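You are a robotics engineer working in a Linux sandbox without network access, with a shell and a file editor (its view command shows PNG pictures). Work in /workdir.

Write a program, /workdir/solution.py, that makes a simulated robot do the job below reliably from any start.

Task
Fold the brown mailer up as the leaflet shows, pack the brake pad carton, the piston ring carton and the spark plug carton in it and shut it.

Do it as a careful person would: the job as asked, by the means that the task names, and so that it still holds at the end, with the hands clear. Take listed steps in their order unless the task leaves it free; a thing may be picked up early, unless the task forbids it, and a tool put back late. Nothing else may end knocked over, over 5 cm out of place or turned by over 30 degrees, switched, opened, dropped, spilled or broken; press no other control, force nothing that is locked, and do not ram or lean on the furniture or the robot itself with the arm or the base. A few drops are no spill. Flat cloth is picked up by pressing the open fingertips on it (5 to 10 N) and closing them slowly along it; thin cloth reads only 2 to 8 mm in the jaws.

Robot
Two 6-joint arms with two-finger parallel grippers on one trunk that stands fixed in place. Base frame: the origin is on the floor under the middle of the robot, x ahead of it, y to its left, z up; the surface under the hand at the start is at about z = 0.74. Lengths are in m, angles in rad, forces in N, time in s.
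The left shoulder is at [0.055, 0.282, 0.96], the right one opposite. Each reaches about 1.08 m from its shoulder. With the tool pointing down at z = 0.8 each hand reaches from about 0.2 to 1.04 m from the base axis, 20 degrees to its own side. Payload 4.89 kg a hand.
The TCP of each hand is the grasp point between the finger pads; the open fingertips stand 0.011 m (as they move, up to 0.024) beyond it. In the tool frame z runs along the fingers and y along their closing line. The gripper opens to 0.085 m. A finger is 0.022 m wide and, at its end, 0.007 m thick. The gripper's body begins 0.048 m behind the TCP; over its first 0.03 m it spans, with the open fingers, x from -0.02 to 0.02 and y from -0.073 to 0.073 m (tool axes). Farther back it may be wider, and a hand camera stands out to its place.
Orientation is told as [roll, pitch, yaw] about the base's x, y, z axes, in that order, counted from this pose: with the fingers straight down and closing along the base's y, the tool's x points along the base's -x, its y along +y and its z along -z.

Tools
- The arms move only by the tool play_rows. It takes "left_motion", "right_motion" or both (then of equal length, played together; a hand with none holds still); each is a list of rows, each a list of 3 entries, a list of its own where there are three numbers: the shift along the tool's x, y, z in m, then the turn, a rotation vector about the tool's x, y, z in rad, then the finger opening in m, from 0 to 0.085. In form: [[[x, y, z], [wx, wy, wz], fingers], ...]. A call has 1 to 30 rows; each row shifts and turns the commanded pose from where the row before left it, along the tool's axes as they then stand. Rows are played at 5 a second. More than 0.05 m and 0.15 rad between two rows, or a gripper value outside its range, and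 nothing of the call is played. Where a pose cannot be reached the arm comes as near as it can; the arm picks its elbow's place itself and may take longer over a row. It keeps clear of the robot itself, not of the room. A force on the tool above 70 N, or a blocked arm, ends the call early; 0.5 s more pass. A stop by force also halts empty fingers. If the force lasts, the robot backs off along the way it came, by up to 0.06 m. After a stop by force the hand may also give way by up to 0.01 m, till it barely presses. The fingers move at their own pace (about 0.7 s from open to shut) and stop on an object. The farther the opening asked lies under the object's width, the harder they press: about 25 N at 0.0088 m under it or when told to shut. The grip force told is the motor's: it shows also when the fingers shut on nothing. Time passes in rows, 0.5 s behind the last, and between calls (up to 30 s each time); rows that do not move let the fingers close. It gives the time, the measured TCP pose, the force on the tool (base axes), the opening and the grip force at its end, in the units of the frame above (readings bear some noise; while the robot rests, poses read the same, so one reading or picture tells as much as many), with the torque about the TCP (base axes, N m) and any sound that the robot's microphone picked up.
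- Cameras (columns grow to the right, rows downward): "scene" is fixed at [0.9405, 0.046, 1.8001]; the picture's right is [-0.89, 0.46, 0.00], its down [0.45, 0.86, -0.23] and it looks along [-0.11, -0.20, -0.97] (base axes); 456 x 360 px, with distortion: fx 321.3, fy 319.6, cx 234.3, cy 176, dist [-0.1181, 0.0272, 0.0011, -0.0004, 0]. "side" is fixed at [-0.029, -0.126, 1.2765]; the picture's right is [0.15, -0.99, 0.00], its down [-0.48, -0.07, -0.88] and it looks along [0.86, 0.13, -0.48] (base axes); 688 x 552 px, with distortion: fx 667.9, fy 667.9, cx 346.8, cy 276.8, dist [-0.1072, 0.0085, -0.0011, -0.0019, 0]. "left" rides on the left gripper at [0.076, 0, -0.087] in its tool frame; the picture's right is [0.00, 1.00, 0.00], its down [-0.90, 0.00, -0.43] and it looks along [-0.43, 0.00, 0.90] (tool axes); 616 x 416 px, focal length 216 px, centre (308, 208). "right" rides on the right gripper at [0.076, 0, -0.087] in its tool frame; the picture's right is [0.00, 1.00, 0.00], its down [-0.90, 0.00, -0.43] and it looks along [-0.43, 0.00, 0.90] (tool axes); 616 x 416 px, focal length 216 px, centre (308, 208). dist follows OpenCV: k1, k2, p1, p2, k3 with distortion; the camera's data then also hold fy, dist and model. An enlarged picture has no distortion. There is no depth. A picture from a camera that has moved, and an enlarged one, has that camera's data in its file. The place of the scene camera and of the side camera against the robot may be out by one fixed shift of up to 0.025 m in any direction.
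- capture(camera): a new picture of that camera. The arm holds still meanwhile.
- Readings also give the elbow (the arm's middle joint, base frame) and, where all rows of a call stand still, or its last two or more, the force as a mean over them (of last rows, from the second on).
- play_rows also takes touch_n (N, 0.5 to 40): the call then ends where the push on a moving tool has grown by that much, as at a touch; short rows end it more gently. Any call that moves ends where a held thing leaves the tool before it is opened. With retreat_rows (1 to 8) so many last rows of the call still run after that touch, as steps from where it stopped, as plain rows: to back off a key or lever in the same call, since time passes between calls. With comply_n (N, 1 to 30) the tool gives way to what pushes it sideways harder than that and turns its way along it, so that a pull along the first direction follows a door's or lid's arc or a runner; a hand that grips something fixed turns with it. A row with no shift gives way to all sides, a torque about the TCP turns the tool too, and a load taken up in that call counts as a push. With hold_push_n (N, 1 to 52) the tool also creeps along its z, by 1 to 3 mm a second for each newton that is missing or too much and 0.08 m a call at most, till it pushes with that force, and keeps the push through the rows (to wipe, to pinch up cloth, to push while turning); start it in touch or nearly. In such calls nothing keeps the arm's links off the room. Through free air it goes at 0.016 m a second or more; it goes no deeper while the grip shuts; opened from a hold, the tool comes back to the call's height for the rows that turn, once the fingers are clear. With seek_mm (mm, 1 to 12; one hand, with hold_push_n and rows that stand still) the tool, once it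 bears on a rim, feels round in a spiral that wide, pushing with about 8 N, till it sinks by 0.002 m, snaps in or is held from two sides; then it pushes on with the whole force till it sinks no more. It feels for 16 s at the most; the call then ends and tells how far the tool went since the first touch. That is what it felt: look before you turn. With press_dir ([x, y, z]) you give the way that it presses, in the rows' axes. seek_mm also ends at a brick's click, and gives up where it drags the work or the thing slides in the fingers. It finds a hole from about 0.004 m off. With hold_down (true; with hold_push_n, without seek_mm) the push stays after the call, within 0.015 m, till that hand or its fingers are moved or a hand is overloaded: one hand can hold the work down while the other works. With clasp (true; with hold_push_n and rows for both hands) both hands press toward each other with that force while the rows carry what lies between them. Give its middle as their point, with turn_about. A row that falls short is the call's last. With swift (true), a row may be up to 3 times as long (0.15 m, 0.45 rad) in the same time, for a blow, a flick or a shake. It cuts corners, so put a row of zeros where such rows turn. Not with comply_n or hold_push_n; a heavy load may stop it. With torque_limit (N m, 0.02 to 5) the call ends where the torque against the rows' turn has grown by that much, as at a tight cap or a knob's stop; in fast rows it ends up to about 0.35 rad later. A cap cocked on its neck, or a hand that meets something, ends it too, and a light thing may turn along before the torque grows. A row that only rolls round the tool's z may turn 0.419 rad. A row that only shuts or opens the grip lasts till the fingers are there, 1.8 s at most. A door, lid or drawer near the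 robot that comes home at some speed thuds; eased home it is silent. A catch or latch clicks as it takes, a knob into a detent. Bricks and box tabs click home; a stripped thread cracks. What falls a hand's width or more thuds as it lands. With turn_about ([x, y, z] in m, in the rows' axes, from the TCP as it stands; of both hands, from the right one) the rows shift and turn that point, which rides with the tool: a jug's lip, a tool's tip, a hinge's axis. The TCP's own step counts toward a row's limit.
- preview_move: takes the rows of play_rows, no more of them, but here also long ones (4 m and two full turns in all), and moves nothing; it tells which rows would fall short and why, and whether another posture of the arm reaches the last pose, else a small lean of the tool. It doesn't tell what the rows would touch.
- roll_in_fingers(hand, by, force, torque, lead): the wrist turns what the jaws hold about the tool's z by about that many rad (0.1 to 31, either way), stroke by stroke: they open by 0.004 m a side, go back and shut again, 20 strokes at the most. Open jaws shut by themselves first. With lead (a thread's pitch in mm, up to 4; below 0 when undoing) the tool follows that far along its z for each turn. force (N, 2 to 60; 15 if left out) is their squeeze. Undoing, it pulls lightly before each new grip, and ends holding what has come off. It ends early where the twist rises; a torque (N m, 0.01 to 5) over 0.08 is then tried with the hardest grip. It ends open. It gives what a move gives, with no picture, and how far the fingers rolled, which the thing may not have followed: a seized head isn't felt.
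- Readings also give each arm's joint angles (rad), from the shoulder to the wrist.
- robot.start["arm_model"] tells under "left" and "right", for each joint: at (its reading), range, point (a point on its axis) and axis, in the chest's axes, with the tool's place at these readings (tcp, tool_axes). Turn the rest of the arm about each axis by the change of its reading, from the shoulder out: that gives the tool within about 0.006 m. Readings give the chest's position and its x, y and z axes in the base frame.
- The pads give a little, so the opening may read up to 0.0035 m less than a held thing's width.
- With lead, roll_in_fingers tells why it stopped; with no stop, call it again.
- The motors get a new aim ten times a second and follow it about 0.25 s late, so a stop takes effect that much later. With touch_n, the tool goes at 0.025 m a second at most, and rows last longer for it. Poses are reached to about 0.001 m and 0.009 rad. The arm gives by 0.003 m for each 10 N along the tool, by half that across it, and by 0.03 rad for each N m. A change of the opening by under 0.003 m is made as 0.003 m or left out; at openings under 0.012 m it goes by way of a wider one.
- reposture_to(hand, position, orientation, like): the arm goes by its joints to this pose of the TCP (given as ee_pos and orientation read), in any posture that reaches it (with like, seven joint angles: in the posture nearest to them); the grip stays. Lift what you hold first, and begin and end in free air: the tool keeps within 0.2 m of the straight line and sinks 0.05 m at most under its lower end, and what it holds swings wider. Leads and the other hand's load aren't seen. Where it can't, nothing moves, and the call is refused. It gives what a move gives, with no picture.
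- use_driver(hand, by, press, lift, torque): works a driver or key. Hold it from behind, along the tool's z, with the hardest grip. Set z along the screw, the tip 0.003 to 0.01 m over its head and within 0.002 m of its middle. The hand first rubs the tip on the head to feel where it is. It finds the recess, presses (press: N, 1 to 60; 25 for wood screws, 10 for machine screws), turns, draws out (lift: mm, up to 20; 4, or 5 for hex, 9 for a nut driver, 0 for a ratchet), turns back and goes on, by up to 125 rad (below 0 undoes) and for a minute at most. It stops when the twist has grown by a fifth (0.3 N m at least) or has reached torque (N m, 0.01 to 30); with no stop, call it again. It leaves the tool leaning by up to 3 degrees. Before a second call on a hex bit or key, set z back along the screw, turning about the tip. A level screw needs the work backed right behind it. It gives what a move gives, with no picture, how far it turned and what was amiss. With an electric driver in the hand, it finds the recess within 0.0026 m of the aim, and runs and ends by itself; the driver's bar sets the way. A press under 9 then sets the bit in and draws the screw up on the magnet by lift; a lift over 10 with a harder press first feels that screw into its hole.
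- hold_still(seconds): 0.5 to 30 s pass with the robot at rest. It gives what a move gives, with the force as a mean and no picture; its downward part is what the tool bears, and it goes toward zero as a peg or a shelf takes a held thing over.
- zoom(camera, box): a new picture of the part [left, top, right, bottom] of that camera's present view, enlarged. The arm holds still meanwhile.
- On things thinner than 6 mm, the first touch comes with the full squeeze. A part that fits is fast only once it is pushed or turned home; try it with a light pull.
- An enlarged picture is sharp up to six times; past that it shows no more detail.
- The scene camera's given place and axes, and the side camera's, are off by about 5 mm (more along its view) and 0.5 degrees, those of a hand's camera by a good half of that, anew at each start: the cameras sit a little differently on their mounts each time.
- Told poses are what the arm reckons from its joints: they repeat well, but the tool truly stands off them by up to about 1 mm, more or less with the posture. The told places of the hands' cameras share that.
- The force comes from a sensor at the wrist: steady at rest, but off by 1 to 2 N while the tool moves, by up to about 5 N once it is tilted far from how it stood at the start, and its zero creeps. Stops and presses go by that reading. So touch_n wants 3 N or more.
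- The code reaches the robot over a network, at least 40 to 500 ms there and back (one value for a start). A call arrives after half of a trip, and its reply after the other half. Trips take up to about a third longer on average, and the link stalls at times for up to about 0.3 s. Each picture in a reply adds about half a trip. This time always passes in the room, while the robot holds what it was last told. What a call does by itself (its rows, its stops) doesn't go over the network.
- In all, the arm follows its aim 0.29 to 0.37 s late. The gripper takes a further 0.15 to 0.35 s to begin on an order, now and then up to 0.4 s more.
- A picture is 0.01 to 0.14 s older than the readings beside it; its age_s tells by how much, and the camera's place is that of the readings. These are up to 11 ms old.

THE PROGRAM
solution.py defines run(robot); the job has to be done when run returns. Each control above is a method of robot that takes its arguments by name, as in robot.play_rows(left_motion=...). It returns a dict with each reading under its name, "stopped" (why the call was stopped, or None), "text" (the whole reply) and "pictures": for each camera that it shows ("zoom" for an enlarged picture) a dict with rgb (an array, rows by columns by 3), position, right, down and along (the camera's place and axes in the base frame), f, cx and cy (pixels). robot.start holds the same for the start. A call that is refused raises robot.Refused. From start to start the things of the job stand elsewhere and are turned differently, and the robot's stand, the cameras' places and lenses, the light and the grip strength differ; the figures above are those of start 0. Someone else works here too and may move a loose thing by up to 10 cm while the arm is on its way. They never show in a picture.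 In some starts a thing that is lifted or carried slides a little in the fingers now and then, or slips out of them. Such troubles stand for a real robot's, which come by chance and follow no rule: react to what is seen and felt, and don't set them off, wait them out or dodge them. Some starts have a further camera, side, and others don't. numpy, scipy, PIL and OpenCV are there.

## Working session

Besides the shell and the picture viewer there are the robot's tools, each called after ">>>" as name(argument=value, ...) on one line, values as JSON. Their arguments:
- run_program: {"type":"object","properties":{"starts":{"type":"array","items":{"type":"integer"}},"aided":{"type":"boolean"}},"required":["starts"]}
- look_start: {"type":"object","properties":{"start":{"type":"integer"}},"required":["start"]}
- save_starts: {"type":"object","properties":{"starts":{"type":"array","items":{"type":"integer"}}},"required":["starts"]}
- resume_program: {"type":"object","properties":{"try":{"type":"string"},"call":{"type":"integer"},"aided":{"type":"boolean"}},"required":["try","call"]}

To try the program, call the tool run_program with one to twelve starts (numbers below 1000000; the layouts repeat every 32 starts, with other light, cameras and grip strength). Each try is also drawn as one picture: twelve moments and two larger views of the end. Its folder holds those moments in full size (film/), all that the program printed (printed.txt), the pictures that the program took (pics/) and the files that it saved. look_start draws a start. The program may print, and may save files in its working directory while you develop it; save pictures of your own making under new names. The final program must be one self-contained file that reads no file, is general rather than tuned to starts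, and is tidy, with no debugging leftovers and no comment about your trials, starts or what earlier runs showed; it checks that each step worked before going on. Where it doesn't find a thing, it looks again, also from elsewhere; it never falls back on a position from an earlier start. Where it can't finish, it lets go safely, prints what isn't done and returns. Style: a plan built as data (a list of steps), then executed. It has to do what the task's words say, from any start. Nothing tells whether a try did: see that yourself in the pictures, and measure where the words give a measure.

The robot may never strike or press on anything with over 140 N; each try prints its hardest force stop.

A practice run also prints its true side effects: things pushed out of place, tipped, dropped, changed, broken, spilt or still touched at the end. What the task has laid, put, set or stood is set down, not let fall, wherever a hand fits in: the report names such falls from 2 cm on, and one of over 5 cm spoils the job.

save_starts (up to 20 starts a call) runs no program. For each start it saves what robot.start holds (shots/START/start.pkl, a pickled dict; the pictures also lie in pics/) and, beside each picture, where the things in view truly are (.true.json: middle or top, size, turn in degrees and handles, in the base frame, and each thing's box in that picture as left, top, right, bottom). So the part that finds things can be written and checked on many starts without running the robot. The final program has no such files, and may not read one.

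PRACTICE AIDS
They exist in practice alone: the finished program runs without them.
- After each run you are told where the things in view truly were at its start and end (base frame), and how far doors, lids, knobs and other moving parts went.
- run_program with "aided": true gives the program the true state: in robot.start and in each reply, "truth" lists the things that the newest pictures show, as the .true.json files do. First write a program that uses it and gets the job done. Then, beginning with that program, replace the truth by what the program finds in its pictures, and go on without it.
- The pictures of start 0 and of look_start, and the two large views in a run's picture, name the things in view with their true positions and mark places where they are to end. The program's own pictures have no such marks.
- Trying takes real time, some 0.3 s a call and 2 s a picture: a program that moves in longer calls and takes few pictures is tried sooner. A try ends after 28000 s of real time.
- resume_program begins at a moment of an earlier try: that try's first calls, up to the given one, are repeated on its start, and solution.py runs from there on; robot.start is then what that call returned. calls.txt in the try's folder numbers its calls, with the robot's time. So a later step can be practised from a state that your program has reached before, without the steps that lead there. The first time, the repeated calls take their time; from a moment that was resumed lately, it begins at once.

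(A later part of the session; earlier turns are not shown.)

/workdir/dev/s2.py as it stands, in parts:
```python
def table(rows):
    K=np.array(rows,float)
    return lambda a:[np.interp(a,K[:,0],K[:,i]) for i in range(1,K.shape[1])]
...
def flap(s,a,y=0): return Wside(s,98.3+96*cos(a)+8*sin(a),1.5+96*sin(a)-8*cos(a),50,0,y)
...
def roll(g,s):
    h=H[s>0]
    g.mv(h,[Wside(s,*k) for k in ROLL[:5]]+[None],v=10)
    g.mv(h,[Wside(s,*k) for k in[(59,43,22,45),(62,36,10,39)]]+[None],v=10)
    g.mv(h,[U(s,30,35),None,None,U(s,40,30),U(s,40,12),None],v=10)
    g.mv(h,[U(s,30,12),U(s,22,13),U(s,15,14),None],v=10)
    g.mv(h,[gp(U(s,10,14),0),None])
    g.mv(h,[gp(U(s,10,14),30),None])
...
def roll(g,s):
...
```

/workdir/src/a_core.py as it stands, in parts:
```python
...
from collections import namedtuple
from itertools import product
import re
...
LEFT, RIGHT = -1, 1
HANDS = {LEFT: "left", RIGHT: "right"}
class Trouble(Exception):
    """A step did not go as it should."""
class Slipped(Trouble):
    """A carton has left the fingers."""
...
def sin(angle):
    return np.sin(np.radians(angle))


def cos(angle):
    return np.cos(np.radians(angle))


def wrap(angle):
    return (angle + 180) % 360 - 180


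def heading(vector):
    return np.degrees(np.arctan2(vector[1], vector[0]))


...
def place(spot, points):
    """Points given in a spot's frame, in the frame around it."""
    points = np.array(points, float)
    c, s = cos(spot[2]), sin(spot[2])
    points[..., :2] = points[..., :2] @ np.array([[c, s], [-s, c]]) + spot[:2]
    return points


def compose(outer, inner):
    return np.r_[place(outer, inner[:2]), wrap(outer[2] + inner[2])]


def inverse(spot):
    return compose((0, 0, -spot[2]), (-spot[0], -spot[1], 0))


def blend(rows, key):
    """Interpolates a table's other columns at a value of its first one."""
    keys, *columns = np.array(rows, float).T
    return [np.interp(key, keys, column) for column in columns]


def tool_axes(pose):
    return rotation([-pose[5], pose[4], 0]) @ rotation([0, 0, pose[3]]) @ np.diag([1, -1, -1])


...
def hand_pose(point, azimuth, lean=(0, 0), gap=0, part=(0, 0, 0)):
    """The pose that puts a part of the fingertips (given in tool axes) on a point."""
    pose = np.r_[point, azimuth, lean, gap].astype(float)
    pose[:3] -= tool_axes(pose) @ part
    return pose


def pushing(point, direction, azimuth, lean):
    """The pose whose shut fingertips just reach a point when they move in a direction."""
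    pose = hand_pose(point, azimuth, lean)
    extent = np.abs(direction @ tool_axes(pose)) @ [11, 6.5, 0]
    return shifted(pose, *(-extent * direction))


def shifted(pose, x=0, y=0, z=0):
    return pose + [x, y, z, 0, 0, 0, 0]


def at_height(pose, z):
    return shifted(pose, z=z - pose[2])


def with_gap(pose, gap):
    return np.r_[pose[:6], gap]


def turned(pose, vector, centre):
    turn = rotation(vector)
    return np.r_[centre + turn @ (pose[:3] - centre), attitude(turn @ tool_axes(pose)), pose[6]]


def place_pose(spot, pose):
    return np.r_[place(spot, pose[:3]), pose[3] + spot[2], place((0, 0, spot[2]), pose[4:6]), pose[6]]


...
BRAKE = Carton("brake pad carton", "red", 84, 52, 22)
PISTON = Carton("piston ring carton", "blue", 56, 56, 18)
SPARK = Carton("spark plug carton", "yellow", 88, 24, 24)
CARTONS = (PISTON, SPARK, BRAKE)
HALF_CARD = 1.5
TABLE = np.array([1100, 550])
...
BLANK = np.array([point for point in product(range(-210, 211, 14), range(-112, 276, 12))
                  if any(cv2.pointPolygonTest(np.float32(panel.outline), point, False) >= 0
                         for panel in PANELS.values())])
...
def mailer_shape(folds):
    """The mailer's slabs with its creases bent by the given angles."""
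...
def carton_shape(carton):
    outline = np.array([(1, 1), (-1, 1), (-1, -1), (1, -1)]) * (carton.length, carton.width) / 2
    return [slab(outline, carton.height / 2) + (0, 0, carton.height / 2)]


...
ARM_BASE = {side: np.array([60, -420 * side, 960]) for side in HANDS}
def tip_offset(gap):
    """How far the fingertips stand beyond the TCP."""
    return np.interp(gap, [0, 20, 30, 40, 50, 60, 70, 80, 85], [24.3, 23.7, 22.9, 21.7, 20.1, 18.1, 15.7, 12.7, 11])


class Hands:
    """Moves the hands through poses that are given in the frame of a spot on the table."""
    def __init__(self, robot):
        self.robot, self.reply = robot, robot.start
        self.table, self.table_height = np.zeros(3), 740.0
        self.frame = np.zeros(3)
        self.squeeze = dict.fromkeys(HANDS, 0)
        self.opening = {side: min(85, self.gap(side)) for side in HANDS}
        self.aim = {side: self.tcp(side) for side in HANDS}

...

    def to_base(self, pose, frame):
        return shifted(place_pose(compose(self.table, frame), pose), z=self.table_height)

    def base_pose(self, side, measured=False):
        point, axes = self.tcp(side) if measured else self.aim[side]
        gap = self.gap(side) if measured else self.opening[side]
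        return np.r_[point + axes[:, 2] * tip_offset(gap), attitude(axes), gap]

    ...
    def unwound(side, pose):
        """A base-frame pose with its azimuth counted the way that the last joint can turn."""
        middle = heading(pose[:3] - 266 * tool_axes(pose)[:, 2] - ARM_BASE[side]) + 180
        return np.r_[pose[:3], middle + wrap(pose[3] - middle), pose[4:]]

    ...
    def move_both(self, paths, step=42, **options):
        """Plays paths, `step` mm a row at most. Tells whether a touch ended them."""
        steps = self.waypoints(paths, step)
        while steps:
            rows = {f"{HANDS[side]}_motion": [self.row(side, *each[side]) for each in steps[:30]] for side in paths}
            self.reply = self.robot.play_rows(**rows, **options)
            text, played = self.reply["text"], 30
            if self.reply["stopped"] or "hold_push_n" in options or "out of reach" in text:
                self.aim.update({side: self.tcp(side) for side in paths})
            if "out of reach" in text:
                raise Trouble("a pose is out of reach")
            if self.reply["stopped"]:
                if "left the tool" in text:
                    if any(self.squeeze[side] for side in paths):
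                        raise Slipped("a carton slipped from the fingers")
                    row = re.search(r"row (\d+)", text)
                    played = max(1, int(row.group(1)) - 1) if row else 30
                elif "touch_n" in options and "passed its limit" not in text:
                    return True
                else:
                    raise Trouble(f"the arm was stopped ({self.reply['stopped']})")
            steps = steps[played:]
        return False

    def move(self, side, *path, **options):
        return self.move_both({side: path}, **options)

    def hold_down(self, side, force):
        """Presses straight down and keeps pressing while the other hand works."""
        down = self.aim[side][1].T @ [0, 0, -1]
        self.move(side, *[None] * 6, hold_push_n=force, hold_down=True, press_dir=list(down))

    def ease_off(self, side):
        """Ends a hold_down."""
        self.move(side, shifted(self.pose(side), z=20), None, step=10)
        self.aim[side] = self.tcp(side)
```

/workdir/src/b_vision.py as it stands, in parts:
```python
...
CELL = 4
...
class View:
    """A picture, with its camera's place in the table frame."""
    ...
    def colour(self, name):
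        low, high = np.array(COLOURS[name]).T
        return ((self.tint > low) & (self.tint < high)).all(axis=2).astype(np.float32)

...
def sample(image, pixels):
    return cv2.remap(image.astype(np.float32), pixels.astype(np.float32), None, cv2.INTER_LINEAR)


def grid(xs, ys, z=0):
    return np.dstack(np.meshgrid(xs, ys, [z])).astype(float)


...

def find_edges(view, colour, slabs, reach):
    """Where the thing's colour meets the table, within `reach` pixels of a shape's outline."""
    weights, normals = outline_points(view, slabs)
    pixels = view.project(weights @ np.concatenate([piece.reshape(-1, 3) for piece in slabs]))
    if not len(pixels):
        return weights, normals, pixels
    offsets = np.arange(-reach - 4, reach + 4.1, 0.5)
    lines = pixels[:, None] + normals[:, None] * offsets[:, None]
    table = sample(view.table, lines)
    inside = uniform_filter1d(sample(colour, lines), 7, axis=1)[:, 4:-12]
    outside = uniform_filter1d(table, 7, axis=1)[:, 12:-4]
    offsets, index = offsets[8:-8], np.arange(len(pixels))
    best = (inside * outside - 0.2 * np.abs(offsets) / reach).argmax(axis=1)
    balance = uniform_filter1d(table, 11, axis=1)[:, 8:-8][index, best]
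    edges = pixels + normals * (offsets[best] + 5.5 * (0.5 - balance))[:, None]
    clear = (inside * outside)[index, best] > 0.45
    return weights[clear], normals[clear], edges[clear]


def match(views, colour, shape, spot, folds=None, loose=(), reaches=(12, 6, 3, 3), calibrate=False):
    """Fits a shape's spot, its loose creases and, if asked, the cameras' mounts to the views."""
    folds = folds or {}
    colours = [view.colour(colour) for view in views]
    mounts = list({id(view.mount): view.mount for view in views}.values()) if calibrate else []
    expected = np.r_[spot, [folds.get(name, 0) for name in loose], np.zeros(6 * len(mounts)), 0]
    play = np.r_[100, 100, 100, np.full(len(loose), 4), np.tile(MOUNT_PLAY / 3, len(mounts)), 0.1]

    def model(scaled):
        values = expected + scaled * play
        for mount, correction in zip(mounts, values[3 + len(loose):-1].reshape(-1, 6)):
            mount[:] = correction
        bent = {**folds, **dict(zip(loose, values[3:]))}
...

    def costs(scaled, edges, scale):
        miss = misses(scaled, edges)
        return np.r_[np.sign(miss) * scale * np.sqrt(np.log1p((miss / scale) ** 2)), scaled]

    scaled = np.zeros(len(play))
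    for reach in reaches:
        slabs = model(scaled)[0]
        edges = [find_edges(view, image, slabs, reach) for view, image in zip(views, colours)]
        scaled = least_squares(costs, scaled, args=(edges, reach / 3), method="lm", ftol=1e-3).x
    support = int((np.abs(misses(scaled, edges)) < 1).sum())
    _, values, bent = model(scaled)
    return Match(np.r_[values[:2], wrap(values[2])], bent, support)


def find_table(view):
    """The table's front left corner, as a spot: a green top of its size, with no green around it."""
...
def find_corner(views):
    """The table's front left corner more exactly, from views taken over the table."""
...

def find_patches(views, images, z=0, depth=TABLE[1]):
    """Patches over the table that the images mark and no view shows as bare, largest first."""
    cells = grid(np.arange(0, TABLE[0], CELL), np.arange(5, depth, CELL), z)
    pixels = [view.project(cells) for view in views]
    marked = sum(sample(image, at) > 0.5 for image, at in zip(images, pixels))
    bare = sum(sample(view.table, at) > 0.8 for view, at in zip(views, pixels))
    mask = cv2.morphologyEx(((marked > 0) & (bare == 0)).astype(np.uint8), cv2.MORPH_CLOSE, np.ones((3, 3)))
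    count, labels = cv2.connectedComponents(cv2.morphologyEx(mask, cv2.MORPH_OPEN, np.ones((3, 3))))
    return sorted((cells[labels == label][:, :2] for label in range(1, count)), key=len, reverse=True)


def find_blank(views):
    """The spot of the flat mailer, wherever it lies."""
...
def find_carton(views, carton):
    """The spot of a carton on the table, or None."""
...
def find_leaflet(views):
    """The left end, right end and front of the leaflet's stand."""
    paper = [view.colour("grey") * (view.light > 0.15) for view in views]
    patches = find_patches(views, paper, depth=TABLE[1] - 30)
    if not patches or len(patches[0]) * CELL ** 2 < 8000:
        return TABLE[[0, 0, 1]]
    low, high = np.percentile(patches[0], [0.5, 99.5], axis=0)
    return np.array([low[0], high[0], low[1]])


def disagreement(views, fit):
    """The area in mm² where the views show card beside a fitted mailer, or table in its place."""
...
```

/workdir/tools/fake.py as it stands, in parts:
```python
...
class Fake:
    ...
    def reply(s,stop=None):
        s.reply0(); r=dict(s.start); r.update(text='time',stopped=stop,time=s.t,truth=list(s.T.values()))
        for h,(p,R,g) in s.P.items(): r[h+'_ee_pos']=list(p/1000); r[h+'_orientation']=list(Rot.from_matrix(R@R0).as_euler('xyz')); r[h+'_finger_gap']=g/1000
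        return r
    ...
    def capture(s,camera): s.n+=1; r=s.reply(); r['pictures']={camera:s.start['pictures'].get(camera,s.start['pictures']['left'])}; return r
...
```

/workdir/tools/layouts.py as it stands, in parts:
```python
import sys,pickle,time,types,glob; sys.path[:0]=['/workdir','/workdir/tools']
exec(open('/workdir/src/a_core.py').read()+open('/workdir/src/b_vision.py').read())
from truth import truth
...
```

View /workdir/tmp/m.png

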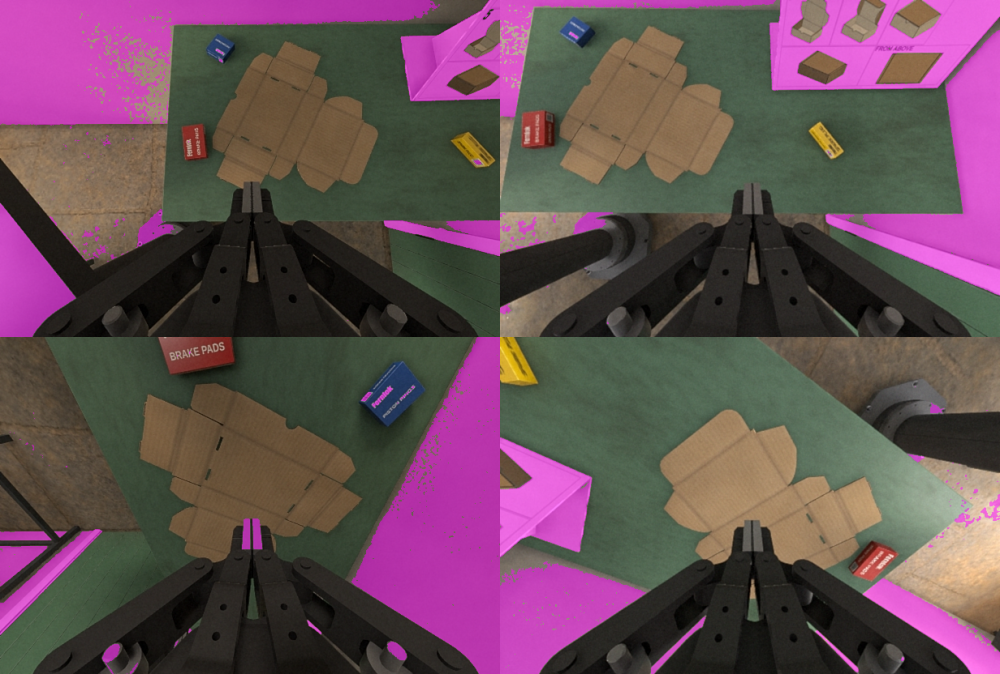

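```bash
cd /workdir && python3 - <<'E'
import re
p='src/b_vision.py'; s=open(p).read()
s=s.replace('def find_patches(views, images, z=0, depth=TABLE[1]):','def find_patches(views, images, z=0, extent=TABLE):')
s=s.replace('cells = grid(np.arange(0, TABLE[0], CELL), np.arange(5, depth, CELL), z)','cells = grid(np.arange(0, extent[0], CELL), np.arange(5, extent[1], CELL), z)')
s=s.replace('patches = find_patches(views, paper, depth=TABLE[1] - 30)','patches = find_patches(views, paper, extent=TABLE - 30)')
s=s.replace('''def find_edges(view, colour, slabs, reach):
    """Where the thing's colour meets the table, within `reach` pixels of a shape's outline."""''','''def find_edges(view, thing, ground, slabs, reach):
    """Where the thing's colour meets that of its ground, within `reach` pixels of a shape's outline."""''')
s=s.replace('''    table = sample(view.table, lines)
    inside = uniform_filter1d(sample(colour, lines), 7, axis=1)[:, 4:-12]
    outside = uniform_filter1d(table, 7, axis=1)[:, 12:-4]''','''    ground = sample(ground, lines)
    inside = uniform_filter1d(sample(thing, lines), 7, axis=1)[:, 4:-12]
    outside = uniform_filter1d(ground, 7, axis=1)[:, 12:-4]''')
s=s.replace('balance = uniform_filter1d(table, 11','balance = uniform_filter1d(ground, 11')
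s=s.replace('''    colours = [view.colour(colour) for view in views]
''','''    images = [(view.colour(colour), view.table + (colour != "card") * view.colour("card")) for view in views]
''')
s=s.replace('edges = [find_edges(view, image, slabs, reach) for view, image in zip(views, colours)]','edges = [find_edges(view, *pair, slabs, reach) for view, pair in zip(views, images)]')
open(p,'w').write(s)
p='src/a_core.py'; s=open(p).read()
s=s.replace('CARTONS = (PISTON, SPARK, BRAKE)','CARTONS = (PISTON, BRAKE, SPARK)')
s=s.replace('''        self.frame = np.zeros(3)
''','''        self.frame = np.zeros(3)
        self.clicks = 0
''')
s=s.replace('''            text, played = self.reply["text"], 30
''','''            text, played = self.reply["text"], 30
            self.clicks += text.count("click")
''')
s=s.replace('from itertools import product','from itertools import product, takewhile')
s=s.replace('    def to_base(self, pose, frame):','    def to_base(self, pose, frame=(0, 0, 0)):')
open(p,'w').write(s)
E
cat > src/c_plan.py <<'E'
# --------------------------------------------------------------------------- poses in the mailer frame

LID_HINGE = np.array([0, 59.7, 54.5])
LID_LENGTH = 114.4


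def standby(side):
    return hand_pose((215 * side, 60, 130), -90, (12 * side, 0))


def on_floor(side, z):
    return hand_pose((42 * side, 5, z), -90, gap=70)


def on_blank(y, z):
    """Spread fingertips that come low from the front, so that the lid can swing over them."""
    return hand_pose((0, y, z), -90, (0, -38 if y < -50 else -58), 85, part=(11, 0, 0))


def under_lid(angle):
    x, radius, azimuth, *lean = blend([(22, -107, 125, 180, -55, 0), (45, -107, 120, 165, -55, 8),
                                       (65, -100, 110, 135, -55, 22), (85, -75, 100, 105, -52, 18),
                                       (110, -60, 90, 90, -45, 5), (140, -60, 85, 90, -38, 0)], angle)
    return hand_pose((x, 59 + radius * cos(angle), radius * sin(angle)), azimuth, lean, part=(-11, 0, 0))


def under_front_wall(angle):
    y, z = place((59, HALF_CARD, angle), (43, -HALF_CARD))
    return hand_pose((55, -y, z), -90, (0, -45), part=(-11, 0, 0))


def behind_ear(side, wall, slope, angle, spare=0):
    """At an ear, bent by `angle`, of the front or back wall that stands at `slope`."""
    end = 1 if wall == "back" else -1
    x, inward = place((95, 0, angle), (40, -12 - spare))
    y, z = place((59, HALF_CARD, slope), (24, inward))
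    outward, back = blend([(0, 28, 10), (60, 30, -10), (100, 25, -22), (150, 12, -22)], angle) \
        if wall == "back" else (10, 0.6 * (slope - 90))
    return hand_pose((x * side, y * end, z), 90 - 90 * side, (outward * side, back))


def on_front_wall(angle, gap=0):
    return hand_pose((55, -59 - 14 * cos(angle), HALF_CARD + 14 * sin(angle)), 0, (0, angle - 90), gap)


def on_ears(x, z, gap):
    return hand_pose((x, 0, z), 0, gap=gap)


def at_side(side, x, z, lean=50, gap=0):
    """Coming from one side, with the inner fingertip at a point."""
    return hand_pose((x * side, 0, z), -90, (lean * side, 0), gap, part=(0, side * gap / 2, 0))


def under_side_wall(side, angle):
    return at_side(side, *place((98.3, HALF_CARD, angle), (96, -8)))


def on_lining(side, angle, radius, lean, gap):
    return at_side(side, *place((98.3, 54.5, angle), (3, radius)), lean, gap)


def astride(side, x, z, gap=0):
    return hand_pose((x * side, 0, z), -90, gap=gap)


def on_left_wall(z):
    return hand_pose((-103, -10, z), 180, (-25, 0), 50)


def tipped(angle):
    """The direction that lies tipped by an angle from straight up toward the front."""
    return np.array([0, -sin(angle), cos(angle)])


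def on_tuck(side, lid=0, tuck=0, gap=0, out=14):
    point = LID_HINGE + (40 * side, 0, 0) + LID_LENGTH * tipped(lid) + out * tipped(lid + tuck)
    return hand_pose(point, 90 - 90 * side, (0, -lid - tuck), gap)


def behind_wing(side, angle, spare=0):
    x, forward = place((87, 0, angle), (30, -HALF_CARD - spare))
    outward, back = blend([(0, 15, 15), (90, 30, -12), (175, 22, -32)], angle)
    direction = np.array([-side * sin(angle), -cos(angle), 0])
    return pushing(LID_HINGE + (x * side, -forward, 72), direction, 90 - 90 * side, (outward * side, back))


def on_lid(lid, inset, lean, gap):
    """The rear fingertip on the lid's outside, `inset` from the tuck flap's crease."""
    point = LID_HINGE + (LID_LENGTH - inset) * tipped(lid) - HALF_CARD * tipped(lid + 90)
    return hand_pose(point + gap / 2 * tipped(90 - lean), 0, (0, lean), gap)


def on_lid_and_tuck(lid, tuck, gap):
    """The rear fingertip on the lid and the front one on the tuck flap."""
    crease = LID_HINGE + LID_LENGTH * tipped(lid)
    point = crease + 30 * tipped(lid + tuck) - HALF_CARD * tipped(lid + tuck + 90)
    slant = lid + np.degrees(np.arcsin(((point - crease) @ tipped(lid + 90) + HALF_CARD) / gap))
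    return hand_pose(point - gap / 2 * tipped(slant), 0, (0, 90 - slant), gap)


# --------------------------------------------------------------------------- planning

EDGE_DISTANCE = 73
BALANCE = (0, 50, 0)
MARGIN = 15

# The ground that the hands pass low over while they fold the mailer.
WORK_AREA = np.array([point for point in product(range(-300, 301, 10), range(-80, 301, 10))
                      if point[1] <= 80 or abs(point[0]) <= 220])

Grasp = namedtuple("Grasp", "carton side turn lean tilt opening depth")


def blank_holds():
    """Ways to hold the flat blank between two fingertips that stand in notches of its outline."""
    wing, tuck, back, front = (120.5, 121.7, 20), (98, 232.8, 35), (164, 71, 45), (164, -71, -45)
    for (one, other), mirror, swap in product(((wing, wing), (wing, tuck), (wing, front), (tuck, front), (back, front)),
                                              (1, -1), (1, -1)):
        notches = [(x * way, y, 90 + (outward - 90) * way) for (x, y, outward), way in ((one, mirror), (other, -mirror))]
        for azimuths in product((0, 180), repeat=2):
            yield {side: (notch, azimuth) for side, notch, azimuth in zip(HANDS, notches[::swap], azimuths)}


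def in_notch(hold, side, spot, out=0, z=0):
    notch, azimuth = hold[side]
    return place_pose(compose(spot, notch), hand_pose((out, 0, z), azimuth))


def on_carton(grasp, spot, lift=0, gap=None):
    """The pose that holds a carton `lift` above a spot, or stands there with another gap."""
    lowest = 3 + 11 * sin(grasp.lean) + (grasp.opening / 2 + 6.5) * sin(abs(grasp.tilt))
    z = max(grasp.carton.height - grasp.depth, lowest) + lift
    pose = hand_pose((0, 0, z), 0, (grasp.lean, grasp.tilt), gap or grasp.carton.width)
    return place_pose(compose(spot, (0, 0, grasp.turn)), pose)


def rim_points(slabs):
    return np.concatenate([np.linspace(top, np.roll(top, 1, axis=0), 12).reshape(-1, 3) for _, top in slabs])


def arm_spheres(side, pose):
    """Spheres (x, y, z, radius) around hand and forearm at a base-frame pose, and the reach to spare."""
    axes, base, half = tool_axes(pose), ARM_BASE[side], pose[6] / 2
    wrist = pose[:3] - (242 + tip_offset(pose[6])) * axes[:, 2]
    swing = heading(wrist - base) - side * np.degrees(np.arcsin(134 / max(np.hypot(*(wrist - base)[:2]), 134)))
    ahead, outward = np.array([cos(swing), sin(swing), 0]), side * np.array([sin(swing), -cos(swing), 0])
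    link = side * np.cross(outward, axes[:, 2])
    link /= np.linalg.norm(link)
    joint = wrist - 100 * link + 134 * outward
    stretch = np.linalg.norm(joint - base)
    rise = heading([(joint - base) @ ahead, (joint - base)[2]]) \
        + np.degrees(np.arccos(min((425 ** 2 + stretch ** 2 - 392 ** 2) / (850 * stretch), 1)))
    elbow = base + 425 * (ahead * cos(rise) + (0, 0, sin(rise)))
    twist = np.degrees(np.arccos(np.clip(-link @ axes[:, 0], -1, 1)))
    platform = np.hypot(max(joint[0] - 160, 0), max(joint[2] - 800, 0)) - 66

    hand = np.array([(x, way * (half + 5.5), -back, 7) for x, way, back in product((-4, 4), (-1, 1), (7, 18, 30))]
                    + [(0, way * y, -back, size) for way in (-1, 1) for y, back, size in ((half + 17, 50, 15), (42, 86, 22))]
                    + [(80, 0, -122, 22), (-40, 0, -125, 18), (0, 0, -150, 40)])
    hand[:, :3] = hand[:, :3] @ axes.T + pose[:3]
    arm = np.vstack([wrist, wrist - 100 * link, joint - 60 * outward, joint + 58 * outward, np.linspace(joint, elbow, 7)])
    return np.vstack([hand, np.c_[arm, np.full(len(arm), 42)]]), min(817 - stretch, stretch - 130, platform, 3 * (175 - twist))


class Site:
    """What is known to stand on the table, and what the arms can do among it."""

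    def __init__(self, hands):
        self.hands = hands
        self.leaflet = self.mailer = self.work = None
        self.folds, self.cartons = {}, {}

    def clearance(self, points):
        """How far points are from the leaflet and from the wall behind the table."""
        x, y, z = points[:, :3].T
        left, right, front = self.leaflet
        return np.minimum(np.max([left - x, x - right, front + z / 4 - y], axis=0), TABLE[1] + 20 - y)

    def arm(self, side, pose):
        """An arm's spheres at a pose, and its room to spare against its limits and the fixed things."""
        spheres, reach = arm_spheres(side, self.hands.to_base(pose))
        spheres = place(inverse(self.hands.table), spheres) - (0, 0, self.hands.table_height, 0)
        return spheres, min(reach, (self.clearance(spheres) - spheres[:, 3]).min()) - MARGIN

    def outline(self, carton):
        return place(self.cartons[carton], rim_points(carton_shape(carton)))

    def work_spot(self):
        """Where to fold: square to the table, with the front wall over its edge, in reach of both arms."""
        hardest = ((LEFT, under_lid(22)), (LEFT, under_lid(85)), (LEFT, at_side(LEFT, 245, 10)), (LEFT, on_tuck(LEFT)),
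                   (RIGHT, at_side(RIGHT, 245, 10)), (RIGHT, behind_wing(RIGHT, 0, 15)), (RIGHT, standby(RIGHT)),
                   (RIGHT, on_blank(-EDGE_DISTANCE - 28, -11)), (RIGHT, on_blank(-18, 0)))

        def merit(spot):
            room = min(self.arm(side, place_pose(spot, pose))[1] for side, pose in hardest)
            return min(room, 20) - abs(spot[0] - place(self.mailer, BALANCE)[0]) / 100

        return max((np.array([x, EDGE_DISTANCE, 0.0]) for x in range(240, TABLE[0] - 240, 5)), key=merit)

    def swept(self, route):
        """The ground that the blank passes over on a route, and that the work then needs."""
        return np.concatenate([place(spot, BLANK) for spot in route] + [place(self.work, WORK_AREA)])

    def in_the_way(self, route):
        swept = self.swept(route)
        return [carton for carton in self.cartons if cdist(self.outline(carton)[::3, :2], swept).min() < 22]

    def route(self):
        """Close spots that lead the blank to the work spot, if need be turning it on the way."""
        start, goal = compose(self.mailer, BALANCE), compose(self.work, BALANCE)

        def spots(*stations):
            legs = [np.linspace(a, b, int(np.abs((b - a) / (20, 20, 6)).max()) + 2)[1:]
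                    for a, b in zip(stations, stations[1:])]
            return [compose(middle, inverse(BALANCE)) for middle in np.vstack([start, *legs])]

        def cost(route):
            room = [self.clearance(np.c_[place(spot, BLANK), np.zeros(len(BLANK))]).min() for spot in route]
            return len(route) + 25 * len(self.in_the_way(route)) + 20 * max(0, min(room[0], 2 * MARGIN) - min(room))

        turning = [start[:2], *product(goal[0] + np.arange(-120, 81, 40), (150, 190, 230))]
        return min([spots(start, goal)] + [spots(start, np.r_[at, start[2]], np.r_[at, 0], goal) for at in turning], key=cost)

    def can_hold(self, hold, spot, out=0):
        poses = {side: in_notch(hold, side, spot, out) for side in HANDS}
        if min(pose[:2].min() for pose in poses.values()) < MARGIN:
            return False
        (left, left_room), (right, right_room) = (self.arm(side, pose) for side, pose in poses.items())
        apart = (cdist(left[:, :3], right[:, :3]) - left[:, 3:] - right[:, 3]).min()
        beside = [cdist([pose[:2]], self.outline(carton)[:, :2]).min() for pose in poses.values() for carton in self.cartons]
        return min(left_room, right_room, apart - 45, min(beside, default=99) - 25) > 0

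    def stroke(self, route):
        """The hold that slides the blank farthest along a route, and that part of the route."""
        strokes = [(hold, list(takewhile(lambda spot: self.can_hold(hold, spot), route)))
                   for hold in blank_holds() if self.can_hold(hold, route[0], out=26)]
        hold, spots = max(strokes, key=lambda stroke: len(stroke[1]), default=(None, []))
        if len(spots) < 2:
            raise Trouble("there is no room to slide the mailer")
        return hold, spots

    def side_of(self, spot):
        return RIGHT if spot[0] > self.work[0] else LEFT

    def grasp(self, carton, depth):
        """The best way to take a carton by its long sides."""
        spot = self.cartons[carton]
        side = self.side_of(spot)
        others = np.concatenate([place(self.mailer, rim_points(mailer_shape(self.folds))) - (0, 0, 8)]
                                + [self.outline(other) for other in self.cartons if other != carton])
        now = self.hands.unwound(side, self.hands.base_pose(side))[3]

        def merit(grasp):
            pose = on_carton(grasp, spot, gap=grasp.opening)
            spheres, room = self.arm(side, pose)
            free = (cdist(spheres[:, :3], others) - spheres[:, 3:]).min()
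            twist = abs(self.hands.unwound(side, self.hands.to_base(pose))[3] - now)
            return 10 * min(room, 0) + 6 * min(free, 4) + grasp.opening - grasp.lean - 5 * abs(grasp.tilt) - twist / 20

        turns = range(0, 360, 90 if carton.length == carton.width else 180)
        return max((Grasp(carton, side, turn, lean, tilt, carton.width + spare, depth)
                    for turn, lean, tilt, spare in product(turns, (8, 16, 24, 32), (0, -8, 8), (24, 12))), key=merit)

    def parking(self, grasp, route):
        """The nearest free spot for a carton, out of the way of a route."""
        swept = self.swept(route)[::2]
        others = [spot[:2] for carton, spot in self.cartons.items() if carton != grasp.carton]

        def merit(spot):
            room = min(self.arm(grasp.side, on_carton(grasp, spot))[1], cdist([spot[:2]], swept).min() - 80,
                       self.clearance(np.array([[*spot[:2], 0]]))[0] - 80,
                       *(np.linalg.norm(other - spot[:2]) - 115 for other in others))
            return 20 * min(room, 0) - np.linalg.norm(spot[:2] - self.cartons[grasp.carton][:2])

        spots = [np.array([x, y, -90.0]) for x, y in product(*(range(55, size - 50, 25) for size in TABLE))]
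        return max((spot for spot in spots if self.side_of(spot) == grasp.side), key=merit)


E
cat > src/d_job.py <<'E'
# --------------------------------------------------------------------------- the job

def camera_pose(point, azimuth, lean=(0, 0)):
    return hand_pose(point, azimuth, lean, part=(76, 0, -111))


LOOKOUTS = (
    {LEFT: camera_pose((230, 70, 440), 90, (0, -33)), RIGHT: camera_pose((600, 50, 420), 90, (0, -33))},
    {LEFT: camera_pose((100, 280, 400), 180, (-10, 0)), RIGHT: camera_pose((640, 60, 400), -90, (-15, -10))},
)


class Job:
    """The steps of the work. Each begins and ends with the hands clear of the mailer."""

    def __init__(self, robot):
        self.robot = robot
        self.hands = Hands(robot)
        self.site = Site(self.hands)
        self.mounts = {side: np.zeros(6) for side in HANDS}

    # Looking

    def views(self, *sides):
        return [View(self.robot.capture(camera=HANDS[side])["pictures"][HANDS[side]], self.hands, self.mounts[side])
                for side in sides or HANDS]

    def views_from(self, poses):
        self.hands.frame = np.zeros(3)
        self.hands.move_both({side: [pose] for side, pose in poses.items()})
        return self.views()

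    def views_of_blank(self):
        x, y, _ = place(self.site.mailer, BALANCE)
        return self.views_from({LEFT: camera_pose((x - 200, min(y, 300), 300), 180, (-10, 0)),
                                RIGHT: camera_pose((min(x + 130, 620), max(y - 170, 20), 300), -60)})

    def see_mailer(self, views):
        """Finds the mailer anew near where it was, with the creases that have been bent."""
        site = self.site
        fit = match(views, "card", mailer_shape, site.mailer, site.folds, tuple(site.folds))
        site.mailer, site.folds = fit.spot, fit.folds
        return disagreement(views, fit)

    def see_cartons(self, views, cartons=CARTONS):
        """Notes where the views show cartons, and returns those that they don't show."""
        spots = {carton: find_carton(views, carton) for carton in cartons}
        self.site.cartons.update({carton: spot for carton, spot in spots.items() if spot is not None})
        return [carton for carton, spot in spots.items() if spot is None]

    def search(self, cartons):
        for poses in LOOKOUTS:
            cartons = cartons and self.see_cartons(self.views_from(poses), cartons)
        if cartons:
            raise Trouble(f"the {cartons[0].name} is not in sight")

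    def survey(self):
        hands, site = self.hands, self.site
        hands.table = np.zeros(3)
        hands.table = find_table(View(self.robot.capture(camera="scene")["pictures"]["scene"], hands, np.zeros(6)))
        views = self.views_from(LOOKOUTS[0])
        site.mailer = find_blank(views)
        views += self.views_of_blank()
        spot = match(views, "card", mailer_shape, site.mailer, calibrate=True).spot
        corner = find_corner(views)
        hands.table, site.mailer = compose(hands.table, corner), compose(inverse(corner), spot)
        site.leaflet = find_leaflet(views)
        site.work = site.work_spot()
        self.search(self.see_cartons(views))

    def back_off(self):
        """Opens the fingers and draws low hands back the way that they point."""
        hands = self.hands
        low = {side: with_gap(hands.pose(side), max(hands.gap(side), 25)) for side in HANDS
               if hands.pose(side)[2] < 100 or abs(hands.pose(side)[0]) < 100}
        if low:
            hands.move_both({side: [pose, None, None, shifted(pose, *-65 * tool_axes(pose)[:, 2])] for side, pose in low.items()})

    def stand_by(self):
        """Takes both hands to the mailer's sides and looks at it."""
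        hands = self.hands
        hands.frame = self.site.mailer
        paths = {}
        for side in HANDS:
            pose = hands.pose(side)
            raised = at_height(pose, max(pose[2], 95))
            paths[side] = [raised, shifted(raised, x=side * max(0, 215 - side * pose[0])), standby(side)]
        hands.move_both(paths)
        wrong = self.see_mailer(self.views())
        hands.frame = self.site.mailer
        return wrong

    # Cartons

    def here(self, spot):
        """A table-frame spot in the frame that the hands now move in."""
        return compose(inverse(self.hands.frame), spot)

    def past_lid(self, side, pose):
        """The pose from which a hand can reach another without meeting the raised lid."""
        return shifted(pose, x=side * max(0, 235 - side * pose[0])) if self.site.folds else pose

    def lift_over(self, spot):
        return 75 if self.site.folds and abs(spot[0]) < 170 and abs(spot[1]) < 130 else 42

    def pick_up(self, carton, depth):
        hands, site = self.hands, self.site
        for look in range(5):
            grasp, spot = site.grasp(carton, depth), self.here(site.cartons[carton])
            side, over = grasp.side, on_carton(grasp, spot, self.lift_over(spot) + 10, grasp.opening)
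            off = hands.pose(side) - over
            if look and np.linalg.norm(off[:3]) < 10 and abs(wrap(off[3])) < 10:
                break
            hands.move(side, *([self.past_lid(side, over)] if look == 0 else []), over)
            if carton in self.see_cartons(self.views(side)):
                del site.cartons[carton]
                raise Trouble(f"the {carton.name} is no longer where it was")
        else:
            raise Trouble(f"the {carton.name} can't be made out well")
        hands.move(side, on_carton(grasp, spot, depth + 6, grasp.opening))
        if hands.move(side, on_carton(grasp, spot, 0, grasp.opening), touch_n=8):
            raise Trouble(f"a finger met something beside the {carton.name}")
        hands.squeeze[side] = 10
        hands.move(side, on_carton(grasp, spot), None, None)
        if abs(hands.gap(side) - carton.width) > 6:
            raise Slipped(f"the fingers missed the {carton.name}")
        hands.move(side, on_carton(grasp, spot, self.lift_over(spot)), step=15)
        return grasp._replace(turn=0, tilt=0, depth=carton.height - on_carton(grasp, spot)[2])

    def set_down(self, grasp, spot, ground=0):
        hands, side, carton = self.hands, grasp.side, grasp.carton
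        if abs(hands.gap(side) - carton.width) > 6:
            raise Slipped(f"the {carton.name} slipped from the fingers")
        hands.move(side, on_carton(grasp, spot, ground - 0.5), touch_n=5)
        pose = with_gap(hands.pose(side), carton.width + 4)
        hands.squeeze[side] = 0
        hands.move(side, pose, None, None)
        hands.move(side, at_height(pose, 30), at_height(pose, 85), step=20)

    def park(self, carton, route):
        self.hands.frame = np.zeros(3)
        grasp = self.pick_up(carton, 17)
        spot = self.site.parking(grasp, route)
        self.hands.move(grasp.side, on_carton(grasp, spot, self.lift_over(spot)), on_carton(grasp, spot, 20), step=30)
        self.set_down(grasp, spot)
        self.site.cartons[carton] = spot

    # The flat blank

    def slide(self, hold, spots):
        """Sets two fingertips on the table in notches of the blank and leads it through spots."""
        hands, site = self.hands, self.site
        hands.frame = np.zeros(3)
        hands.move_both({side: [in_notch(hold, side, spots[0], 26, z) for z in (120, 50)] for side in HANDS})
        self.see_mailer(self.views())
        if np.abs(compose(inverse(spots[0]), site.mailer)).max() > 8:
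            return
        spots = [site.mailer, *spots[1:]]
        hands.move_both({side: [in_notch(hold, side, spots[0], 26, 28)] for side in HANDS})
        for side in HANDS:
            hands.move(side, in_notch(hold, side, spots[0], 26, 5), in_notch(hold, side, spots[0], 26, -8), touch_n=4)
        heights = [hands.pose(side, measured=True)[2] for side in HANDS]
        if np.ptp(heights) > 2.2:
            raise Trouble("a fingertip did not come down on the table")
        z = np.mean(heights)
        hands.move_both({side: [in_notch(hold, side, spots[0], out, z) for out in (26, 0)] + [None] for side in HANDS}, step=7)
        hands.move_both({side: [in_notch(hold, side, spot, 0, z) for spot in spots] + [None] for side in HANDS}, step=22)
        hands.move_both({side: [in_notch(hold, side, spots[-1], 5, z), None, in_notch(hold, side, spots[-1], 5, 90)]
                         for side in HANDS})
        site.mailer = spots[-1]

    def bring_to_edge(self):
        site = self.site
        for _ in range(12):
            placed = (np.abs(compose(inverse(site.work), site.mailer)) < (12, 5, 2)).all()
            route = [site.mailer] if placed else site.route()
            cartons = site.in_the_way(route)
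            if cartons:
                self.park(cartons[0], route)
            elif placed:
                return
            else:
                self.slide(*site.stroke(route))
            views = self.views_of_blank()
            self.see_mailer(views)
            self.see_cartons(views)
        raise Trouble("the mailer does not come to lie at the table's edge")

    # Walls

    def raise_back_wall(self):
        """Pressing the overhang down lifts the lid's end, so that a finger gets under it."""
        hands, overhang = self.hands, -self.site.mailer[1] - 28
        hands.move_both({LEFT: [shifted(under_lid(22), x=-40, z=30), shifted(under_lid(22), x=-36)],
                         RIGHT: [on_blank(overhang, 50), on_blank(overhang, 6)]})
        hands.move(RIGHT, on_blank(overhang, -11), None, step=3)
        hands.move(LEFT, under_lid(22), step=15)
        hands.move(RIGHT, on_blank(overhang, -1), step=2)
        hands.move(RIGHT, on_blank(overhang, 25), on_blank(-18, 25), on_blank(-18, 12), on_blank(-18, 5), step=20)
        hands.hold_down(RIGHT, 22)
        hands.move(LEFT, *map(under_lid, (33, 45, 55, 65, 75, 85)), None, step=15)
        hands.move(LEFT, *map(under_lid, (97, 110, 120, 130, 139)), None, step=15)
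        hands.move(LEFT, *map(under_lid, (125, 110, 97, 85, 75, 65)), shifted(under_lid(60), x=-80, z=20), step=25)
        hands.ease_off(RIGHT)

    def hold_floor(self, side):
        self.hands.move(side, hand_pose((190 * side, -10, 115), -90, gap=70), on_floor(side, 85), on_floor(side, 5))
        self.hands.hold_down(side, 25)

    def raise_front_wall(self):
        hands, below = self.hands, shifted(under_front_wall(0), y=2, z=-8)
        self.hold_floor(LEFT)
        hands.move(RIGHT, shifted(below, 60, -35, 60), shifted(below, y=-30), None, below)
        hands.move(RIGHT, *map(under_front_wall, (0, 15, 30, 45)), None, step=8)
        hands.move(RIGHT, *map(under_front_wall, (60, 75, 90, 105, 120, 130, 143)), None, None, step=12)
        hands.move(RIGHT, *map(under_front_wall, (120, 100, 80, 60)), shifted(under_front_wall(60), 0, -30, 50), step=25)
        hands.move(RIGHT, shifted(standby(RIGHT), y=-110))
        hands.ease_off(LEFT)

    def fold_ears(self, side):
        hands = self.hands
        back, front = (partial(behind_ear, side, wall, self.site.folds[wall]) for wall in ("back", "front"))
        sweep = (*range(0, 136, 15), 172)
        self.hold_floor(-side)
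        hands.move(side, shifted(back(0, 16), x=45 * side, z=25), back(0, 16))
        hands.move(side, *map(back, sweep), None)
        hands.move(side, *map(back, (135, 110, 85)), shifted(back(70), z=50), shifted(front(0, 16), z=65), front(0, 16))
        hands.move(side, *map(front, sweep), None)
        hands.move(side, *map(front, (135, 115)), shifted(front(100), z=55))
        hands.ease_off(-side)

    def pinch(self, side, pose, what):
        self.hands.move(side, pose, None, None, None)
        if not 0.8 < self.hands.gap(side) < 16:
            raise Trouble(f"the fingers missed the {what}")

    def take_front_wall(self):
        slope = self.site.folds["front"]
        ready = on_front_wall(slope, 50)
        self.hands.move(RIGHT, shifted(ready, 100, -28, 95), shifted(ready, y=-28, z=70), shifted(ready, y=-3))
        self.pinch(RIGHT, on_front_wall(72), "front wall")

    def take_left_wall(self):
        self.hands.move(LEFT, shifted(astride(LEFT, 190, 120, 36), y=-10), astride(LEFT, 95, 80, 36), astride(LEFT, 95, 16, 36))
        self.pinch(LEFT, astride(LEFT, 95, 16), "left wall")

    def get_under_side(self, side):
        """The hand that holds the box tips it, and the other slips a finger under the raised side wall."""
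        hands = self.hands
        level = hands.pose(-side)
        tilted = turned(level, (0, -8 * side, 0), np.array([-99 * side, 0, 0]))
        hands.move_both({side: [at_side(side, 245, 70), at_side(side, 240, 10)], -side: [None, tilted]})
        hands.move(side, at_side(side, 194, 10), None, step=15)
        hands.move_both({side: [under_side_wall(side, 20), under_side_wall(side, 32), None], -side: [None, level]}, step=10)

    def roll_over(self, side, halfway=()):
        """Turns a raised side wall's lining over the ears and presses its tabs into the floor."""
        hands, clicks = self.hands, self.hands.clicks
        lining = partial(on_lining, side)
        hands.move(side, lining(-8, 40, 50, 55), lining(10, 40, 46, 55), lining(35, 41, 42, 55), lining(55, 44, 38, 57),
                   None, step=10)
        if halfway:
            hands.move(-side, *halfway)
        hands.move(side, lining(80, 47, 34, 60), lining(95, 49, 28, 58), lining(110, 49, 22, 53), lining(125, 49, 12, 45),
                   astride(side, 81, 20, 38), astride(side, 85, 14, 30), None, step=10)
        z = hands.pose(side, measured=True)[2] + 1.5
        hands.move(side, astride(side, 89, z, 22), astride(side, 92.5, z + 0.5, 15), astride(side, 95, z + 1), None, None, step=10)
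        hands.move(side, astride(side, 95, z + 1, 30), None, None)
        hands.move(side, astride(side, 95, z + 56, 30), astride(side, 91, 70), None, astride(side, 91, 60))
        if side == RIGHT:
            hands.move(LEFT, astride(LEFT, 95, 16, 30), None)
        hands.move(side, astride(side, 91, 46), None, step=4)
        hands.move(side, astride(side, 91, 70))
        return hands.clicks > clicks

    def crease_left_wall(self):
        hands = self.hands
        self.take_front_wall()
        self.get_under_side(LEFT)
        wall = partial(under_side_wall, LEFT)
        hands.move_both({LEFT: [*map(wall, (45, 60, 75, 92)), None], RIGHT: [on_front_wall(85)]}, step=15)
        hands.move_both({LEFT: list(map(wall, (75, 60, 45, 30, 22))), RIGHT: [None] * 4 + [on_front_wall(72)]}, step=25)
        hands.move_both({LEFT: [at_side(LEFT, 240, 60)], RIGHT: [on_front_wall(72, 40), None, None]})
        hands.move(RIGHT, shifted(on_front_wall(72, 40), y=-25, z=70))

    def lock_left_wall(self):
        """Pressing on the right ears holds the front and back walls upright meanwhile."""
        hands = self.hands
        hands.move_both({LEFT: [at_side(LEFT, 240, 110, 30), at_side(LEFT, 235, 55), under_side_wall(LEFT, 22)],
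                         RIGHT: [on_ears(170, 115, 85), on_ears(99, 85, 85), on_ears(99, 62, 85)]})
        hands.move(RIGHT, on_ears(99, 55, 85), on_ears(98, 51, 70), on_ears(97, 48, 58), on_ears(96, 45.5, 46),
                   on_ears(94, 42, 28), None, step=12)
        hands.move(RIGHT, on_ears(94, 37, 28), None)
        hands.move(LEFT, *(under_side_wall(LEFT, angle) for angle in range(28, 89, 12)), None, step=20)
        locked = self.roll_over(LEFT, halfway=(on_ears(94, 43, 28), None))
        hands.move(RIGHT, on_ears(94, 70, 28), step=10)
        if not locked:
            raise Trouble("the left wall's tabs did not click home")

    def lock_right_wall(self):
        self.take_left_wall()
        self.get_under_side(RIGHT)
        self.hands.move(RIGHT, *(under_side_wall(RIGHT, angle) for angle in (45, 60, 75, 88)), None, step=15)
        if not self.roll_over(RIGHT):
            raise Trouble("the right wall's tabs did not click home")

    # Packing

    def pack(self, carton, depth, x, final):
        """Sets a carton down at x, where the fingers fit in, and pushes it on to its final x."""
        hands = self.hands
        if carton not in self.site.cartons:
            self.search([carton])
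            self.stand_by()
        grasp = self.pick_up(carton, depth)
        side, spot = grasp.side, np.array([x, 3, -90])
        gate = on_carton(grasp, (235 * side, -5, -90), max(50, self.lift_over(hands.pose(side))))
        hands.move(side, self.past_lid(side, hands.pose(side)), gate, on_carton(grasp, (165 * side, -5, -90), 72),
                   on_carton(grasp, spot, 72), None, on_carton(grasp, spot, 40), step=30)
        self.set_down(grasp, spot, 2 * HALF_CARD)
        self.site.cartons[carton] = compose(self.site.mailer, (final, 3, -90))
        if final != x:
            way = np.sign(final - x)

            def finger(middle, z):
                return hand_pose((middle - way * (carton.width / 2 + 13), 3, z), -90, (0, -8))

            z = carton.height - 4
            hands.move(side, finger(x - 3.5 * way, 70), None, None, finger(x - 3.5 * way, 35))
            hands.move(side, finger(x - 3.5 * way, z), touch_n=6)
            hands.move(side, finger(final, z), None, None, finger(final - 8 * way, z), None, step=6)
            hands.move(side, finger(final - 8 * way, 85))
        hands.move(side, hand_pose((0, -10, 100), -90, (0, -8), 60))
        self.views(side)

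    # The lid

    def take_tuck(self, side):
        self.hands.move(side, hand_pose((190 * side, 20, 245), 90 - 90 * side, gap=60),
                        on_tuck(side, gap=60, out=76), on_tuck(side, gap=60))
        self.pinch(side, on_tuck(side), "lid")

    def fold_wing(self, side):
        hands, wing = self.hands, partial(behind_wing, side)
        self.take_tuck(-side)
        hands.move(side, shifted(wing(0, 15), x=50 * side, z=30), wing(0, 15))
        hands.move(side, *map(wing, (*range(0, 161, 20), 175)), None, None)
        hands.move(side, wing(150), wing(120), wing(90, 10), shifted(wing(90), x=50 * side, z=20))
        hands.move(-side, on_tuck(-side, gap=50), None, None, on_tuck(-side, gap=50, out=76))

    def hold_left_wall(self):
        self.hands.move(LEFT, shifted(on_left_wall(90), x=-40), on_left_wall(58))
        self.hands.hold_down(LEFT, 20)

    def fold_tuck(self):
        hands = self.hands
        self.hold_left_wall()
        self.take_tuck(RIGHT)
        for lid, tuck in ((-3, 25), (-6, 50), (-9, 75), (-12, 108)):
            hands.move(RIGHT, on_tuck(RIGHT, lid, tuck), None)
        hands.move(RIGHT, on_tuck(RIGHT, -5, 75), on_tuck(RIGHT, 0, 52))
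        hands.move(RIGHT, on_tuck(RIGHT, 0, 52, 60), None, None, on_tuck(RIGHT, 0, 52, 60, out=80))
        hands.ease_off(LEFT)

    def shut(self):
        """One finger brings the lid down while the other bends the tuck flap in behind the front wall."""
        hands, ready = self.hands, on_lid(-5, 12, 10, 85)
        self.hold_left_wall()
        hands.move(RIGHT, shifted(ready, 190, 0, 85), shifted(ready, z=70), ready, None)
        hands.move(RIGHT, on_lid(20, 18, 25, 85), on_lid(42, 25, 32, 85), None, step=15)
        hands.move(RIGHT, on_lid(45, 55, 32, 85), None, step=15)
        for lid, tuck, gap in ((47, 55, 74), (49, 75, 68), (51, 95, 59), (54, 116, 51), (63, 116, 51), (72, 112, 51)):
            hands.move(RIGHT, on_lid_and_tuck(lid, tuck, gap), None, step=10)
        hands.move(RIGHT, on_lid(76, 45, 0, 51), on_lid(78, 25, 0, 51), None, step=10)
        hands.move(RIGHT, on_lid(85, 25, 0, 51), None, on_lid(93, 25, 0, 51), None, step=5)
        hands.move(RIGHT, shifted(on_lid(90, 25, 0, 51), z=60), step=15)
        hands.ease_off(LEFT)

    def perform(self, step):
        step.action(self, *step.arguments)
        self.site.folds.update(step.folds)
        if step.action is not Job.survey:
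            self.stand_by()


Step = namedtuple("Step", "title action arguments folds")


def boxed(name):
    return {"front": 90, "back": 90, **{f"{name} {part}": 90 for part in ("front ear", "back ear", "wall", "rim", "lining")}}


PLAN = [
    Step("find the things", Job.survey, (), {}),
    Step("slide the mailer to the table's edge", Job.bring_to_edge, (), {}),
    Step("raise the back wall", Job.raise_back_wall, (), {"back": 66}),
    Step("raise the front wall", Job.raise_front_wall, (), {"front": 70}),
    Step("fold in the right ears", Job.fold_ears, (RIGHT,), {"right front ear": 85, "right back ear": 85}),
    Step("fold in the left ears", Job.fold_ears, (LEFT,), {"left front ear": 85, "left back ear": 85}),
    Step("raise the left wall", Job.crease_left_wall, (), {"left wall": 42}),
    Step("roll the left wall over and lock it", Job.lock_left_wall, (), boxed("left")),
    Step("roll the right wall over and lock it", Job.lock_right_wall, (), boxed("right")),
    Step("pack the piston ring carton", Job.pack, (PISTON, 14, -27, -51), {}),
    Step("pack the brake pad carton", Job.pack, (BRAKE, 16, 29, 53), {}),
    Step("pack the spark plug carton", Job.pack, (SPARK, 9, -1, -1), {}),
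    Step("fold the lid's right wing", Job.fold_wing, (RIGHT,), {"right wing": 90}),
    Step("fold the lid's left wing", Job.fold_wing, (LEFT,), {"left wing": 90}),
    Step("fold the tuck flap", Job.fold_tuck, (), {"tuck": 52}),
    Step("shut the lid", Job.shut, (), {"lid": 90, "tuck": 90}),
]


def run(robot):
    job = Job(robot)
    for step in PLAN:
        job.perform(step)
E
sed -i 's/^from itertools import/from functools import partial\nfrom itertools import/' src/a_core.py
cat runs/037_start4/log.txt | cut -c1-170 | head -70
```

```text
frame 587.0 -199.0 -46.0
#1 t152 L -94,0,18.3 F -0,-1,2 g35 | LFE=90 RFE=84 LBE=90 RBE=86 LO=89 LT=90 LI=89 LW=9 @(0,0,1) 0
#2 t154 L -94,0,18.4 F -1,1,1 g10 | @(0,0,2) 0
#4 t161 L -97,1,18.8 F -1,0,1 g10 R 240,0,10.1 F -2,-3,3 g0 | F=88 B=88 @(-1,-0,15) 0 tilt8
#5 t163 R 194,-0,10.0 F -2,-3,2 g0 | @(-1,-0,14) 0 tilt8
#6 t165 L -94,0,19.1 F -1,-1,1 g10 R 184,-0,46.0 F -2,-3,2 g0 | RO=26 RT=8 RI=7 @(1,-1,5) 0 tilt1
#7 t168 R 110,0,97.3 F -1,-3,3 g0 | RFE=88 RBE=88 RO=80 RT=6 RI=5 @(0,0,3) 0 tilt1
#8 t171 R 87,-0,65.2 F 1,-2,4 g58 | RFE=90 RBE=90 RO=90 RT=39 RI=13 @(-1,-1,1) 0
   >> ['stopped in row 10 (right hand): the held thing left the tool; the commanded pose is now the measured one']
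#10 t175 R 85,0,14.3 F -0,-0,3 g30 | RT=99 RI=53 @(0,0,2) 0
#11 t177 R 95,0,17.0 F -0,-0,0 g9 | RT=72 RI=108
#12 t178 R 95,0,17.3 F 1,-0,1 g30 | RT=78 RI=102
#13 t180 R 91,-0,60.1 F 1,-0,1 g0 | 
   >> ['heard: click, click']
#14 t182 R 90,0,54.4 F -2,-4,19 g0 ERR-1,0,8 | RT=95 RI=85
#15 t184 R 91,0,70.2 F -1,0,0 g0 | 
#16 t186 L -94,0,18.8 F 0,-0,1 g30 | 
#17 t187 L -95,0,97.6 F -0,-0,1 g30 | 
#18 t189 L -199,1,149.6 F -0,0,1 g0 R 200,-1,149.5 F 1,-0,-0 g0 | 
#19 t191 L -199,1,149.9 F -0,0,1 g0 R 200,-1,149.8 F 1,-0,-0 g0 | 
  pic c 
LFE=90 RFE=90 RBE=90 LO=90 LT=90 LI=90 RO=90 RT=95 RI=85 LW=9
```

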